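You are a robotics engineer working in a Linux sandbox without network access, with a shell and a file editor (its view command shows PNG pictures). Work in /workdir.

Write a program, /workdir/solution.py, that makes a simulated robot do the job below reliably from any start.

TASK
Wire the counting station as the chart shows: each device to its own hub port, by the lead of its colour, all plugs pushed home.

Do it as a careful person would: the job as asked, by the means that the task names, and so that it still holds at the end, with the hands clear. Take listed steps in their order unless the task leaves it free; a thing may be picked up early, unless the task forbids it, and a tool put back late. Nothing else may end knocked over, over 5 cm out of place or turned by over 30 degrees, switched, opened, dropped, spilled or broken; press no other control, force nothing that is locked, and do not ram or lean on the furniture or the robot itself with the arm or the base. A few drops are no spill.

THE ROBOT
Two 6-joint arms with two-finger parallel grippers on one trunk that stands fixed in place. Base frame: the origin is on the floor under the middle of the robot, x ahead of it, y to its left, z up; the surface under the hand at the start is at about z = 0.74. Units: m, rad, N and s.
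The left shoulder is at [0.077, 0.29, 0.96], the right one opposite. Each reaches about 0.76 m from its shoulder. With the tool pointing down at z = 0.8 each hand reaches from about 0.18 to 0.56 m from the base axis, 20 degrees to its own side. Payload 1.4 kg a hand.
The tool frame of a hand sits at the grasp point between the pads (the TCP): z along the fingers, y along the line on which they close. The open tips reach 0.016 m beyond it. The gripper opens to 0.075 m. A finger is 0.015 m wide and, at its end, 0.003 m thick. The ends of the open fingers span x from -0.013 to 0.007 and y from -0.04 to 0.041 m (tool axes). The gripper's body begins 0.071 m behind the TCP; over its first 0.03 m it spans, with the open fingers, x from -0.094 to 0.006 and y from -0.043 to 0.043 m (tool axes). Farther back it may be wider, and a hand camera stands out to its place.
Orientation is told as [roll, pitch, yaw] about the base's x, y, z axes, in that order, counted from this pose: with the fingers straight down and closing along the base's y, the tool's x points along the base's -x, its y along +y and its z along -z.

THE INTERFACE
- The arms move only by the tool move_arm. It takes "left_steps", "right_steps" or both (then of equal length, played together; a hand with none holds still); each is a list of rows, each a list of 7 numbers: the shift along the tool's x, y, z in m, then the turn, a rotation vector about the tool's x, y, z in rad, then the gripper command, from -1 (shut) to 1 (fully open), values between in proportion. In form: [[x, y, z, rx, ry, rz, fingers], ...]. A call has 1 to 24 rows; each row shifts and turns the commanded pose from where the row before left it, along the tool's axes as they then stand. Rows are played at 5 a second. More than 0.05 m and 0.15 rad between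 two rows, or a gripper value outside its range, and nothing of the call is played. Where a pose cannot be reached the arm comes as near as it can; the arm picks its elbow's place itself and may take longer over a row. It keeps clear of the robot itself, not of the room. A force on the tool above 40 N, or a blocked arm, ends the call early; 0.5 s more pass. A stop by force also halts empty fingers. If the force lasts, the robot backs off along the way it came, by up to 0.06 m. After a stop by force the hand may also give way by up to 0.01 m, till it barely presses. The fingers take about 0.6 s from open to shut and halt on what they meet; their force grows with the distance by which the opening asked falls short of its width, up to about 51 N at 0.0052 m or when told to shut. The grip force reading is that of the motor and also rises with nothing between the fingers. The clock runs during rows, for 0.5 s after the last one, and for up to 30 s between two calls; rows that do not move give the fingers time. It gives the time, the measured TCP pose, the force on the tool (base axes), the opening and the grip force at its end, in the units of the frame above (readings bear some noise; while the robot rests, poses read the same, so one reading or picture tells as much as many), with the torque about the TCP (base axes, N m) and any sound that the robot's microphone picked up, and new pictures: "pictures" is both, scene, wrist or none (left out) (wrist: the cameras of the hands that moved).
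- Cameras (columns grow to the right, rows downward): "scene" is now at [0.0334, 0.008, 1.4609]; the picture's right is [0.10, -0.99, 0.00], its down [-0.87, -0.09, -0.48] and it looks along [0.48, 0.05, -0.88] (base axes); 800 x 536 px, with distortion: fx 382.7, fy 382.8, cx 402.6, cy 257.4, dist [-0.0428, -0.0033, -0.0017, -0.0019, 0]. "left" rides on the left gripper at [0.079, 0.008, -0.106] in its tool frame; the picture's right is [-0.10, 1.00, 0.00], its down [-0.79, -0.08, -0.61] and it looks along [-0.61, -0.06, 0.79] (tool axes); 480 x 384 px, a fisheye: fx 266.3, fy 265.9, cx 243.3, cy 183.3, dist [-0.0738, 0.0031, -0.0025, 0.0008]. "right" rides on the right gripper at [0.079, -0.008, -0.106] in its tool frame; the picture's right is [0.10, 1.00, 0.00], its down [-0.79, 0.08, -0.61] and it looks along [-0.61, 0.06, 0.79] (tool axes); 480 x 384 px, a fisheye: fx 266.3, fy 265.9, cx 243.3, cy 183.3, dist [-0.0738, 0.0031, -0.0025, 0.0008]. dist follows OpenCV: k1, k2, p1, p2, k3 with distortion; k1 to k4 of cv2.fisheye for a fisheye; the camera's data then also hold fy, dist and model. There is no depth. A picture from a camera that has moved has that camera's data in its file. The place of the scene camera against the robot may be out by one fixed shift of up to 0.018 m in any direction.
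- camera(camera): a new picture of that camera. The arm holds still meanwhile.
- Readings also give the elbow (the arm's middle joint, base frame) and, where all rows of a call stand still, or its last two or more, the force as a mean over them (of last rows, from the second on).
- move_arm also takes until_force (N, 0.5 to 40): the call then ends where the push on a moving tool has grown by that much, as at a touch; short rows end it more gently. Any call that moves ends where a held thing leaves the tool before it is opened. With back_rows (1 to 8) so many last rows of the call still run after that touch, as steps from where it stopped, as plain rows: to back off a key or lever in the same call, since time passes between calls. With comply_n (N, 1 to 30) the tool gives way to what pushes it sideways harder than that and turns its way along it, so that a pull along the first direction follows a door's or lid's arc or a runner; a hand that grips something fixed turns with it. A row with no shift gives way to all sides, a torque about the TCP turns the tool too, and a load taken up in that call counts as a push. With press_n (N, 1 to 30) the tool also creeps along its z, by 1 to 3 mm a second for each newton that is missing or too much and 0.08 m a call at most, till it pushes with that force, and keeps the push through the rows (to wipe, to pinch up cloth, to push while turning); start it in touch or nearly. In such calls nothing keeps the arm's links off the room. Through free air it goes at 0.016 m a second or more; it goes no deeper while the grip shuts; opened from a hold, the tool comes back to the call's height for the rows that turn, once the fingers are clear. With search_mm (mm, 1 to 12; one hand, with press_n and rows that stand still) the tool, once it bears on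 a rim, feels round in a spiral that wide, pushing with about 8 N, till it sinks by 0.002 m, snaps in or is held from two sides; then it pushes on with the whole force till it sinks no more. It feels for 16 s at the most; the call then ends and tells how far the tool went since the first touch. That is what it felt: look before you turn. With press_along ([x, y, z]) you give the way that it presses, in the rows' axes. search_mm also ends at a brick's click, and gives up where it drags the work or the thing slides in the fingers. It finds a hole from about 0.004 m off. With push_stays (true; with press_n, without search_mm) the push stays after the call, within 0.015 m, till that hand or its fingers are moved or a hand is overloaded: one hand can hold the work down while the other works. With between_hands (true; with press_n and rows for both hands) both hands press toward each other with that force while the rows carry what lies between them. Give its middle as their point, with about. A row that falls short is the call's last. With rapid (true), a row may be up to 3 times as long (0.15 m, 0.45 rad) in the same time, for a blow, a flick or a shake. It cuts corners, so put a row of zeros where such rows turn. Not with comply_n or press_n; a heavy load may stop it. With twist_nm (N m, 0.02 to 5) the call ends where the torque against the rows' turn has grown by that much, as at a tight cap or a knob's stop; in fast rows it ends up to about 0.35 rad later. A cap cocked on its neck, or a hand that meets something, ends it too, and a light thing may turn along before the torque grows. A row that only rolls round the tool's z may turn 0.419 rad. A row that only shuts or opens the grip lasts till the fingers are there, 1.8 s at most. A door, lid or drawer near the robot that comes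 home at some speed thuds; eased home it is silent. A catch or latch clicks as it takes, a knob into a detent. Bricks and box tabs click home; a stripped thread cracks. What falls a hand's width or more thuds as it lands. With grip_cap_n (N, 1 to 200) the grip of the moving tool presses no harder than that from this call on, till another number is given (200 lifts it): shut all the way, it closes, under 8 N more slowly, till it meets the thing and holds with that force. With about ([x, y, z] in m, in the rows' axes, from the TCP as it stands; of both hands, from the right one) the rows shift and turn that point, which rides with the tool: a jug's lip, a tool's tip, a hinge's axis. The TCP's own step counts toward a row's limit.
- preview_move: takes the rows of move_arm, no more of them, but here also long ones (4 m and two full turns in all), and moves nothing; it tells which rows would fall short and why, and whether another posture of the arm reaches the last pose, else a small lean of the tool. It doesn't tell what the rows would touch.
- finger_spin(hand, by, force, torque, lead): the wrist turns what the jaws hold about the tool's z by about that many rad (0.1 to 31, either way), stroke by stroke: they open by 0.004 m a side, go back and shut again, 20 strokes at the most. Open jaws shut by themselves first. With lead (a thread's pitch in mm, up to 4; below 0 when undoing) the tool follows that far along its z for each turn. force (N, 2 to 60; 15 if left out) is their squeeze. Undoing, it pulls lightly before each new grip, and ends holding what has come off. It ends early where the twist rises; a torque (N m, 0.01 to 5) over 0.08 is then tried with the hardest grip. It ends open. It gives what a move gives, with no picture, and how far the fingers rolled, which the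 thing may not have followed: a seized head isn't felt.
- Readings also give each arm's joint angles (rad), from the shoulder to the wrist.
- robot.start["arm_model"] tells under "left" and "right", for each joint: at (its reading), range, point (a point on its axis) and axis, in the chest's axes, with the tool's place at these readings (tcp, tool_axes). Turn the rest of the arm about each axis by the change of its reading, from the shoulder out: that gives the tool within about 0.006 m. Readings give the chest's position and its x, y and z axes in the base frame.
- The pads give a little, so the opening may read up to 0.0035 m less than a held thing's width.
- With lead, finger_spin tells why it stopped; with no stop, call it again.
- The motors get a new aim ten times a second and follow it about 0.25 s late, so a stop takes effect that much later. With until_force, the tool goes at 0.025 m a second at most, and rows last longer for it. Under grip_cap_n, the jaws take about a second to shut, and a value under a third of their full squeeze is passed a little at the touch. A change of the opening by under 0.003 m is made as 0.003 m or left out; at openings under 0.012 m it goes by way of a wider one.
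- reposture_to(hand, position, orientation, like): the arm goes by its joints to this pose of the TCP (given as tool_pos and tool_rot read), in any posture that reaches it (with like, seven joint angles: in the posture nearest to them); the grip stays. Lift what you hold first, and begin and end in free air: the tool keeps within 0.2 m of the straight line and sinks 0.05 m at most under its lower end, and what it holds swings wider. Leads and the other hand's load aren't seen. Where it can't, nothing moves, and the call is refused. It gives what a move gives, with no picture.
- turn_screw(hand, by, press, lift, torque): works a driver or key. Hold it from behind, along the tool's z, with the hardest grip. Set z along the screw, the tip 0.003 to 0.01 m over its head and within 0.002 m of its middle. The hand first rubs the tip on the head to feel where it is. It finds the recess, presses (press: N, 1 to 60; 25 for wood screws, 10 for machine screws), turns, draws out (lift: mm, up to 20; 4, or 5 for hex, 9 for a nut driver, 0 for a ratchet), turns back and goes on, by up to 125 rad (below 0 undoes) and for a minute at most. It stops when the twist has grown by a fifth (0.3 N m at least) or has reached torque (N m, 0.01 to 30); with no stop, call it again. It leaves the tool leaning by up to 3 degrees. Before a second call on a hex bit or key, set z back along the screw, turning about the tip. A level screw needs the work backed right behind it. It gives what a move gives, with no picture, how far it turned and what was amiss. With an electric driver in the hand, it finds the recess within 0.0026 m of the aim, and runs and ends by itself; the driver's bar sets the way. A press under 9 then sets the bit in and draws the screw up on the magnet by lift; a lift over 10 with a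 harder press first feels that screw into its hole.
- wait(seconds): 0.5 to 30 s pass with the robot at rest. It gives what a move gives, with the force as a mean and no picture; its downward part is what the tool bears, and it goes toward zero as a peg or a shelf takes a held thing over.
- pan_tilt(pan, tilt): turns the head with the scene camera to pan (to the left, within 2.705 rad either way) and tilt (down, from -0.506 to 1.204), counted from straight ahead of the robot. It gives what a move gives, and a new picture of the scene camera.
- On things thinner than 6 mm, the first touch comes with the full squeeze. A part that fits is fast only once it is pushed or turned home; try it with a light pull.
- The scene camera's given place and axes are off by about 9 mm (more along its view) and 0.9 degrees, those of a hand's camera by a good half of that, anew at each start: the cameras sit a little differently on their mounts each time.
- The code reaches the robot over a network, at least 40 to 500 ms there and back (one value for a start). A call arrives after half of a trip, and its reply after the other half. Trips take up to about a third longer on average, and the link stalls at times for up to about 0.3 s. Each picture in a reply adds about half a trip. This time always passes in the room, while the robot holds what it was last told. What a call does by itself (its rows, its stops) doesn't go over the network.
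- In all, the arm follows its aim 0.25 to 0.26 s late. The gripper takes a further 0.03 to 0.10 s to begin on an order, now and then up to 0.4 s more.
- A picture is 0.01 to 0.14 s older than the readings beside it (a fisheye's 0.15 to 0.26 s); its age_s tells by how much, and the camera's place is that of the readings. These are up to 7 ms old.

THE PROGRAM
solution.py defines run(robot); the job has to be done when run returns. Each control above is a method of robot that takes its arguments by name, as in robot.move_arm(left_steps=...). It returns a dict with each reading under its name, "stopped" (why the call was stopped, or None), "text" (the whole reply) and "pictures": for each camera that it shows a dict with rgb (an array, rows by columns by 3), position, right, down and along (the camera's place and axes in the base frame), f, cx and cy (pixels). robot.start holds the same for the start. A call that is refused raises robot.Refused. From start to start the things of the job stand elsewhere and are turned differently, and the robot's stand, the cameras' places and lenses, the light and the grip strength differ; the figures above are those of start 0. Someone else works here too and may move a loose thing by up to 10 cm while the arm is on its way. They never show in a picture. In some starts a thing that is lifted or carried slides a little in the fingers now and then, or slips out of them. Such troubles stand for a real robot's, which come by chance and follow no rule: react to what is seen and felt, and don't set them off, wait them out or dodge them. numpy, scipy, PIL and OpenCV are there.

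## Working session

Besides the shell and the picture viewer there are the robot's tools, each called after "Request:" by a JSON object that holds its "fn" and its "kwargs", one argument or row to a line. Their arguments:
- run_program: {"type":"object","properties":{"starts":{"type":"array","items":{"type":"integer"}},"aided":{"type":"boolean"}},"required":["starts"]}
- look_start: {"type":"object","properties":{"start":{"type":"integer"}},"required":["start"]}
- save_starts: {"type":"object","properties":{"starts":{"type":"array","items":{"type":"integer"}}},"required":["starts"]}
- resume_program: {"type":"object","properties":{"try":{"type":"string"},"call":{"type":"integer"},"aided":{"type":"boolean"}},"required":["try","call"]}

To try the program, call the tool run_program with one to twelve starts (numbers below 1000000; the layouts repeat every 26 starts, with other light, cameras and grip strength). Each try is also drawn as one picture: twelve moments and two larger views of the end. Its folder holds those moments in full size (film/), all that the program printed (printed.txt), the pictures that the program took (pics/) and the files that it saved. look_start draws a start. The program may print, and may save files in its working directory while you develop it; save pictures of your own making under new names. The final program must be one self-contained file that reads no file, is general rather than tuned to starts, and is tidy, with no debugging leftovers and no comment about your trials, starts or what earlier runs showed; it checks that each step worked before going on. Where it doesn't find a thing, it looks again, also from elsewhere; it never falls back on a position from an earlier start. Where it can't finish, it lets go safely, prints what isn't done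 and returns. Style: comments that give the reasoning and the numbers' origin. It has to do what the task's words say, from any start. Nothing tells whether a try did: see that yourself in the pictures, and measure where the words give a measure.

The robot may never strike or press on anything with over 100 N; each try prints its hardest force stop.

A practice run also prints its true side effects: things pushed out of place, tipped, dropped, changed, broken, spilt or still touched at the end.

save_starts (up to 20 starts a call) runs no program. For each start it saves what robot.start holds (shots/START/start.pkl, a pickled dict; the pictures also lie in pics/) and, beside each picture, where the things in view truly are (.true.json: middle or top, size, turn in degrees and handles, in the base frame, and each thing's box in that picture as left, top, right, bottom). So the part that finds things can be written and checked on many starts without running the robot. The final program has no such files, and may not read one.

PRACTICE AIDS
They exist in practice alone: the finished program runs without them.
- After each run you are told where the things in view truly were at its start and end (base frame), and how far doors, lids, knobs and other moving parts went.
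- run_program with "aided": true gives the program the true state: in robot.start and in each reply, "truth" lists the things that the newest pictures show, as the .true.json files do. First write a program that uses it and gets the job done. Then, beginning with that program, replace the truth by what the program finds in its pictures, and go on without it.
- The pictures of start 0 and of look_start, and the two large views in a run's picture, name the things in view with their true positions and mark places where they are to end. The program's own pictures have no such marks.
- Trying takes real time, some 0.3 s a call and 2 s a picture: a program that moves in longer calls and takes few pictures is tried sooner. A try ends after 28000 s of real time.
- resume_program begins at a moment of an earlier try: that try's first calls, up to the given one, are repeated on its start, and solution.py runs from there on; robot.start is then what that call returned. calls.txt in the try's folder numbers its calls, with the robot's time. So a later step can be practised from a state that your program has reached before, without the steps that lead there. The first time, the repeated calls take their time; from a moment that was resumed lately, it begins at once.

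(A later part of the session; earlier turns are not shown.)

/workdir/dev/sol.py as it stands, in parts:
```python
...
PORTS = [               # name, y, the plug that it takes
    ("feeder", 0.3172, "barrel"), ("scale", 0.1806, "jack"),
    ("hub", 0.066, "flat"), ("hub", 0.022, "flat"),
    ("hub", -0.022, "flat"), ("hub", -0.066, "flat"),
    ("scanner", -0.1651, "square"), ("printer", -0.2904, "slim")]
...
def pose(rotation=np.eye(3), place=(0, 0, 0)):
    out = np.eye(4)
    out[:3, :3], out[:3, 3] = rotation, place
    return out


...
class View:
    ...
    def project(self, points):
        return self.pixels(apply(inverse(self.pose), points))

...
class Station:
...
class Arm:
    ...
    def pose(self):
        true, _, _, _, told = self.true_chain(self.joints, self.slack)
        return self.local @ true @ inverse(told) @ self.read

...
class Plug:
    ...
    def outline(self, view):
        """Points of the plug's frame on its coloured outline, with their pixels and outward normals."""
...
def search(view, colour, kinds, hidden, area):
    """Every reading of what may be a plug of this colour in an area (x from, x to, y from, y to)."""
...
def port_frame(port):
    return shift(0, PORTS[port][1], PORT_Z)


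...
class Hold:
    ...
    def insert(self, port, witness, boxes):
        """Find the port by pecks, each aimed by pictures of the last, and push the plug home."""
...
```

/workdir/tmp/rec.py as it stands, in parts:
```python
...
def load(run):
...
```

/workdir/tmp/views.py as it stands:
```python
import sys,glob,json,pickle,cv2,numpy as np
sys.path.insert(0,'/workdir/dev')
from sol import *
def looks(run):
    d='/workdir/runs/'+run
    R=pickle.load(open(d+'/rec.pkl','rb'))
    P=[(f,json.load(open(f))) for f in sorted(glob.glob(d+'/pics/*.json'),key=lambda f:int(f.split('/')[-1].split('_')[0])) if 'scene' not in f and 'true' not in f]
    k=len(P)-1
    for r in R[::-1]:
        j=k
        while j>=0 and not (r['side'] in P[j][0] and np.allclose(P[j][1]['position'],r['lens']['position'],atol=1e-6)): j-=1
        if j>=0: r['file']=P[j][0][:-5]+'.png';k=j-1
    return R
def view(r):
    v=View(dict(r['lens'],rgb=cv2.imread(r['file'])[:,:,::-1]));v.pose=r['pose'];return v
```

View /workdir/tmp/a.png

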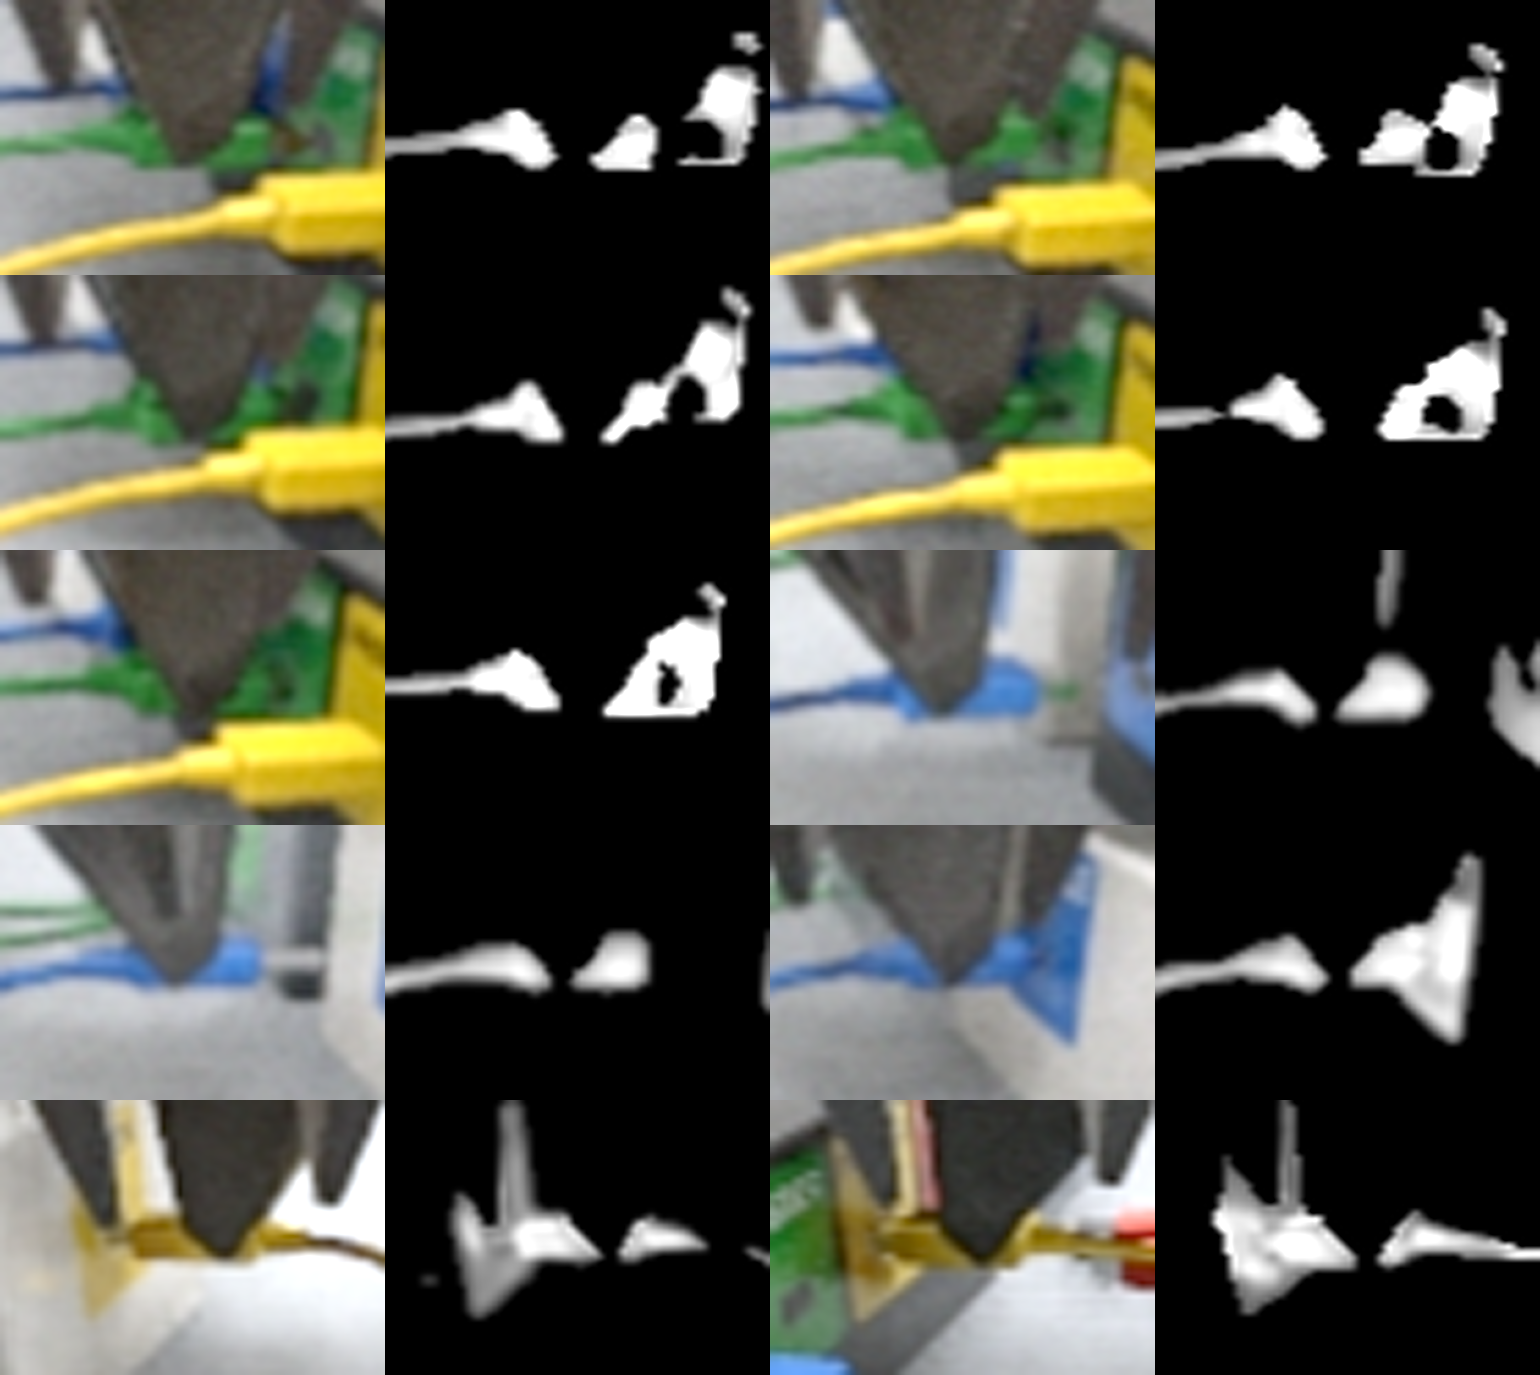

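```bash
cd /workdir; python3 - <<'E'
import re,glob,numpy as np
for f in sorted(glob.glob('runs/02[3-6]*/log.txt')+glob.glob('runs/023*/printed.txt')):
    cur=None
    def out():
        if cur and cur['p']: print(f[5:15],cur['n'][:28].ljust(28),'took x%.0f z%.1f p%.0f'%cur['t'],'|',' '.join('%.0f/%.0f/%.0f'%tuple(q) for q in cur['p'][:9]),cur.get('s',''))
    for l in open(f):
        m=re.search(r'took (\w+) pitch \S+ (\w+ \w+).* held \[.*?\] \[(.*?)\] end in plug \[(.*?)\]',l)
        if m:
            out();e=list(map(float,m[4].split()));cur=dict(n=m[1][0]+' '+m[2],t=(e[0],e[2],float(m[3].split()[1])),p=[])
        m=re.search(r' tip .* m(\S+) end \[(.*?)\] p(\S+)',l)
        if m and cur:
            e=list(map(float,m[2].split()));t=cur['t'];cur['p'].append((e[0]-t[0],e[1]-t[1],float(m[3])-t[2]))
        if 'snap' in l and cur: cur['s']='snap'
    out()
E
```

```text
023_start0 l blue flat                  took x-18 z-4.7 p-34 | -2/-0/-1 -2/-0/0 -2/0/-0 -1/0/-0 snap
023_start0 l red flat                   took x-18 z-3.8 p-42 | -1/-0/0 -1/-0/0 -1/0/1 -1/0/0 -0/0/0 snap
023_start0 r yellow flat                took x-18 z-4.1 p-40 | -2/-0/1 -3/-0/2 -4/0/1 -4/0/0 snap
023_start0 r green flat                 took x-19 z-3.7 p-42 | -1/0/2 -0/0/2 -2/1/0 -2/0/-0 snap
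023_start0 r red square                 took x-17 z-6.9 p-41 | -1/0/-1 -0/1/-4 -0/1/-4 -0/1/-4 -0/1/-4 -0/1/-4 -0/0/-2 snap
023_start0 l blue jack                  took x-16 z-6.8 p-48 | -4/2/2 -5/3/3 -4/2/6 -5/2/6 -6/3/6 -7/3/5 -7/4/-1 -3/4/5 -2/3/5 snap
023_start0 l blue flat                  took x-17 z-7.8 p-39 | -3/-0/-1 -3/-0/-1 -3/-0/-0 -3/0/-1 -3/0/-1 snap
023_start0 l red flat                   took x-19 z-8.1 p-41 | 2/-1/-0 1/-1/-1 1/-1/-1 1/-0/-1 2/-0/-1 2/-0/-1 2/-0/-1 2/-0/-1 2/-0/-1 snap
023_start0 l green barrel               took x-18 z-3.1 p-43 | -1/-0/-5 -1/-0/-4 -0/-0/-3 -0/-1/-2 snap
023_start1 r blue flat                  took x-20 z-3.7 p-41 | -0/-2/-2 -1/-2/-2 -0/-2/-4 0/-2/-4 snap
023_start1 l red flat                   took x-20 z-4.2 p-41 | 2/-1/-1 2/-1/-1 2/-0/-1 2/-0/-2 snap
023_start1 l blue jack                  took x-20 z-3.4 p-42 | -1/-1/1 -1/-1/1 -1/-1/1 -2/-1/2 -1/-1/1 snap
023_start1 r yellow flat                took x-15 z-8.2 p-42 | -2/0/0 -2/0/0 -3/0/-1 -3/0/-1 -3/0/-1 snap
023_start1 r yellow slim                took x-18 z-2.6 p-40 | 1/-2/-2 0/-2/-2 -1/-2/-2 -1/-2/-2 snap
023_start1 l green flat                 took x-18 z-5.1 p-44 | 2/-1/-0 2/-1/1 2/-1/-0 2/-1/-0 2/-1/0 2/-1/-0 2/-1/0 5/1/0 5/1/0 
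023_start1 l green flat                 took x-17 z-5.2 p-40 | 0/-1/2 0/0/-2 -0/-1/2 0/-1/2 1/-1/2 0/-1/2 0/-1/1 2/0/3 2/0/3 
023_start1 l green barrel               took x-18 z-4.0 p-44 | 0/1/-1 -0/1/-2 0/1/-1 1/1/-3 snap
023_start2 r blue flat                  took x-18 z-3.5 p-40 | 2/-0/0 2/-0/0 1/-0/-0 1/-0/0 snap
023_start2 l blue jack                  took x-20 z-3.5 p-40 | -1/0/0 -1/0/-1 -2/1/1 -2/1/0 snap
023_start2 r yellow flat                took x-17 z-4.2 p-40 | -0/-1/1 -2/-1/-0 -2/-1/1 -2/-1/1 snap
023_start2 r yellow slim                took x-17 z-3.7 p-42 | 0/-0/-2 -0/-0/-2 -1/-1/-1 -2/-0/-2 snap
023_start2 l green flat                 took x-19 z-5.5 p-44 | -0/0/1 -1/0/1 0/0/1 0/1/-3 -0/1/-2 snap
023_start4 r red flat                   took x-19 z-3.9 p-40 | 1/-1/1 -1/-1/1 -1/-0/0 -1/-0/-0 -0/-0/-0 -0/-0/0 -0/-0/-1 5/1/-1 5/1/-1 
023_start4 r blue flat                  took x-19 z-4.4 p-45 | 2/0/2 1/1/4 1/0/3 1/1/4 1/1/4 1/1/4 snap
023_start4 l blue jack                  took x-17 z-3.0 p-28 | 4/-3/-9 4/-3/-11 3/-3/-9 3/-3/-10 snap
023_start4 r red square                 took x-20 z-6.2 p-40 | -1/1/1 -1/0/-0 -1/0/-2 -2/1/-0 -3/1/0 snap
023_start4 r yellow flat                took x-18 z-4.6 p-40 | -2/-0/2 -3/-0/1 -3/0/1 -4/0/1 -4/0/2 -5/0/2 snap
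023_start4 r red flat                   took x-18 z-4.9 p-40 | 1/-1/-1 -0/-1/-1 -0/-1/-2 -0/-1/-2 -1/-1/-2 -1/-1/-2 snap
023_start5 l red flat                   took x-20 z-2.8 p-43 | 3/-2/2 3/-2/2 3/-1/1 2/-2/2 2/-2/2 2/-2/2 2/-2/3 8/-0/1 8/-0/1 
023_start5 l blue jack                  took x-19 z-2.3 p-39 | -4/-0/-1 -4/-0/-2 -3/-0/-1 -3/-0/-2 -3/-0/-2 -3/-0/-2 -4/-0/-1 snap
023_start5 r yellow flat                took x-19 z-3.4 p-42 | -0/-1/1 0/-1/-1 0/-0/-1 -1/-1/0 -1/-1/-1 -2/-1/-1 snap
023_start5 r yellow slim                took x-18 z-3.0 p-30 | -3/0/0 -3/0/-1 -4/0/-2 -6/0/-1 snap
023_start5 l green barrel               took x-18 z-4.7 p-48 | -1/1/-1 -3/1/1 -2/1/-0 -2/1/0 snap
023_start6 l blue flat                  took x-19 z-5.0 p-41 | -2/0/-0 -3/0/0 -3/1/1 -3/1/1 -2/0/0 -2/1/0 snap
023_start6 l red flat                   took x-19 z-3.8 p-41 | 0/-0/-3 -1/0/-2 -1/0/-2 -1/0/-1 -1/0/-2 -1/0/-2 snap
023_start6 l blue jack                  took x-16 z-8.6 p-44 | -2/2/7 -2/2/7 -2/2/6 -2/2/6 -2/2/7 snap
023_start6 r yellow flat                took x-17 z-8.5 p-30 | 0/-1/2 0/-1/1 -0/-1/1 -1/-1/1 snap
023_start6 l green flat                 took x-18 z-4.8 p-33 | -2/2/6 -2/2/5 -1/1/10 -2/2/5 -2/2/5 snap
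023_start6 l green barrel               took x-18 z-4.9 p-50 | -2/1/3 -2/1/3 -2/1/3 -2/2/3 -2/1/3 -2/1/3 -1/1/2 4/2/2 4/2/2 
023_start6 l green barrel               took x-16 z-5.1 p-46 | -3/1/1 -4/1/1 -3/1/0 -3/1/0 snap
026_start6 l blue flat                  took x-20 z-4.7 p-42 | -1/1/2 -1/1/2 -0/1/1 0/1/1 snap
026_start6 l blue jack                  took x-19 z-4.3 p-41 | 0/1/1 1/2/0 1/1/0 1/1/0 0/1/1 snap
026_start6 r yellow slim                took x-19 z-2.8 p-36 | -2/1/0 -3/1/0 -3/1/-0 -4/1/-0 snap
026_start6 r yellow flat                took x-18 z-3.5 p-42 | -1/0/-1 -2/0/1 -2/0/-0 -2/0/-1 snap
026_start6 l green barrel               took x-20 z-5.7 p-50 | -2/2/5 -2/2/6 -2/2/6 -2/2/5 -2/2/6 snap
026_start6 l green flat                 took x-19 z-5.7 p-32 | 0/2/4 1/2/3 0/2/4 0/2/-2 0/2/0 1/2/0 1/2/-0 6/2/4 
026_start6 l green flat                 took x-19 z-5.8 p-36 | 4/1/1 2/1/-0 2/2/-3 3/1/-2 2/0/3 3/1/-2 3/1/-0 snap
```

```bash
cd /workdir; ls shots | head -3; ls shots/0 shots/0/pics; python3 - <<'E'
import json,glob
f=glob.glob('/workdir/shots/0/**/*scene*.true.json',recursive=True)[0]
d=json.load(open(f))
for t in (d if isinstance(d,list) else d['things']): print({k:v for k,v in t.items() if k!='box'})
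E
grep -h 'inspect 0' runs/02*/log.txt runs/023*/printed.txt | cut -c1-60
```

```text
0
1
10
shots/0:
pics
start.pkl

shots/0/pics:
000_left.json
000_left.png
000_left.true.json
000_right.json
000_right.png
000_right.true.json
000_scene.json
000_scene.png
000_scene.true.json
{'name': 'green lead', 'centre': [0.471, 0.413, 0.744], 'corners': [[0.506, 0.507, 0.742], [0.414, 0.306, 0.745], [0.432, 0.304, 0.744], [0.532, 0.488, 0.742]], 'top_z': 0.752}
{'name': 'green flat plug', 'centre': [0.395, 0.313, 0.745], 'size': [0.017, 0.01, 0.046], 'yaw': 71.0, 'tilt': 90, 'foot_top_z': [0.74, 0.749]}
{'name': 'green barrel plug', 'centre': [0.41, 0.359, 0.745], 'size': [0.011, 0.011, 0.046], 'yaw': 71.0, 'tilt': 90, 'foot_top_z': [0.74, 0.751]}
{'name': 'blue lead', 'centre': [0.368, -0.11, 0.742], 'corners': [[0.393, -0.039, 0.745], [0.345, -0.039, 0.745], [0.348, -0.16, 0.742], [0.383, -0.166, 0.742]], 'top_z': 0.745}
{'name': 'blue flat plug', 'centre': [0.345, -0.018, 0.745], 'size': [0.017, 0.01, 0.046], 'yaw': 0.0, 'tilt': 90, 'foot_top_z': [0.74, 0.749]}
{'name': 'blue jack plug', 'centre': [0.393, -0.015, 0.745], 'size': [0.01, 0.01, 0.051], 'yaw': 0.0, 'tilt': 90, 'foot_top_z': [0.74, 0.75]}
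{'name': 'red lead', 'centre': [0.401, 0.227, 0.742], 'corners': [[0.399, 0.282, 0.742], [0.356, 0.171, 0.746], [0.401, 0.155, 0.745], [0.433, 0.272, 0.742]], 'top_z': 0.746}
{'name': 'red flat plug', 'centre': [0.394, 0.135, 0.745], 'size': [0.017, 0.01, 0.046], 'yaw': 160.0, 'tilt': 90, 'foot_top_z': [0.74, 0.749]}
{'name': 'red square plug', 'centre': [0.348, 0.15, 0.746], 'size': [0.015, 0.012, 0.05], 'yaw': 160.0, 'tilt': 90, 'foot_top_z': [0.74, 0.752]}
{'name': 'yellow lead', 'centre': [0.468, -0.372, 0.742], 'corners': [[0.367, -0.321, 0.744], [0.356, -0.368, 0.745], [0.554, -0.41, 0.742], [0.562, -0.373, 0.742]], 'top_z': 0.745}
{'name': 'yellow flat plug', 'centre': [0.335, -0.363, 0.745], 'size': [0.017, 0.01, 0.046], 'yaw': 76.0, 'tilt': 90, 'foot_top_z': [0.74, 0.749]}
{'name': 'yellow slim plug', 'centre': [0.348, -0.317, 0.744], 'size': [0.013, 0.008, 0.044], 'yaw': 76.0, 'tilt': 90, 'foot_top_z': [0.74, 0.748]}
{'name': 'wiring chart', 'centre': [0.698, 0.005, 0.873], 'size': [0.42, 0.193, 0.265], 'yaw': -100.0, 'tilt': 0, 'foot_top_z': [0.74, 1.005]}
 358   820   inspect 0 x -1.6 m0.94 marks 213
 156   291   inspect 0 none marks 238
 437   846   inspect 0 none marks 223
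 625  1241   inspect 0 none marks 218
 943  1904   inspect 0 none marks 219
1016  2076   inspect 0 x -1.0 m0.95 marks 185
1017  2078   inspect 0 x -0.5 m0.94 marks 212
 337   654   inspect 0 x -2.2 m0.95 marks 187
 338   656   inspect 0 x -2.6 m0.92 marks 155
 339   658   inspect 0 x -1.8 m0.97 marks 208
 340   660   inspect 0 x -1.2 m0.92 marks 216
 335   726   inspect 0 none marks 215
 518   930   inspect 0 none marks 238
 712  1286   inspect 0 none marks 234
 867  1573   inspect 0 none marks 234
 376   764   inspect 0 x -1.3 m0.89 marks 218
 377   765   inspect 0 x -0.7 m0.89 marks 239
 453   897   inspect 0 x -1.5 m0.87 marks 242
 473   934   inspect 0 x -1.8 m0.86 marks 252
 305   690   inspect 0 x -3.2 m0.93 marks 185
 306   692   inspect 0 x -3.1 m0.92 marks 139
 307   694   inspect 0 x -1.6 m0.96 marks 215
 308   696   inspect 0 x -1.6 m0.97 marks 213
```

```bash
cd /workdir; python3 - <<'E'
import sys;sys.path.insert(0,'/workdir/tmp')
from views import *
R=looks('026_start6')
T=[]
for call,port in ((358,0),(208,1)):
    r=[r for r in R if r['call']==call][-1]
    v=view(r);p=Plug('green' if port==0 else 'blue',PORTS[port][2],port_frame(port));u=v.project(p.middle)
    Z=9;W=90;H=80
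    im=cv2.resize(cv2.getRectSubPix(v.rgb[:,:,::-1].copy(),(W,H),tuple(map(float,u))),None,fx=Z,fy=Z,interpolation=cv2.INTER_CUBIC).clip(0,255).astype(np.uint8)
    f=lambda px:((px-u+[(W-1)/2,(H-1)/2]+0.5)*Z-0.5)
    for q in f(p.outline(v)[1]): cv2.circle(im,tuple(np.round(q).astype(int)),2,(255,255,255),-1)
    rim=Station(np.eye(4),None).rims[port]
    for q in f(v.project(rim)): cv2.circle(im,tuple(np.round(q).astype(int)),2,(0,255,255),-1)
    T.append(im[::-1,::-1]);print(v.pose[:3,3])
cv2.imwrite('/workdir/tmp/a.png',np.hstack(T))
E
```

```text
[-0.12756074  0.32385084  0.26587727]
[-0.12865465  0.18659379  0.26623992]
```

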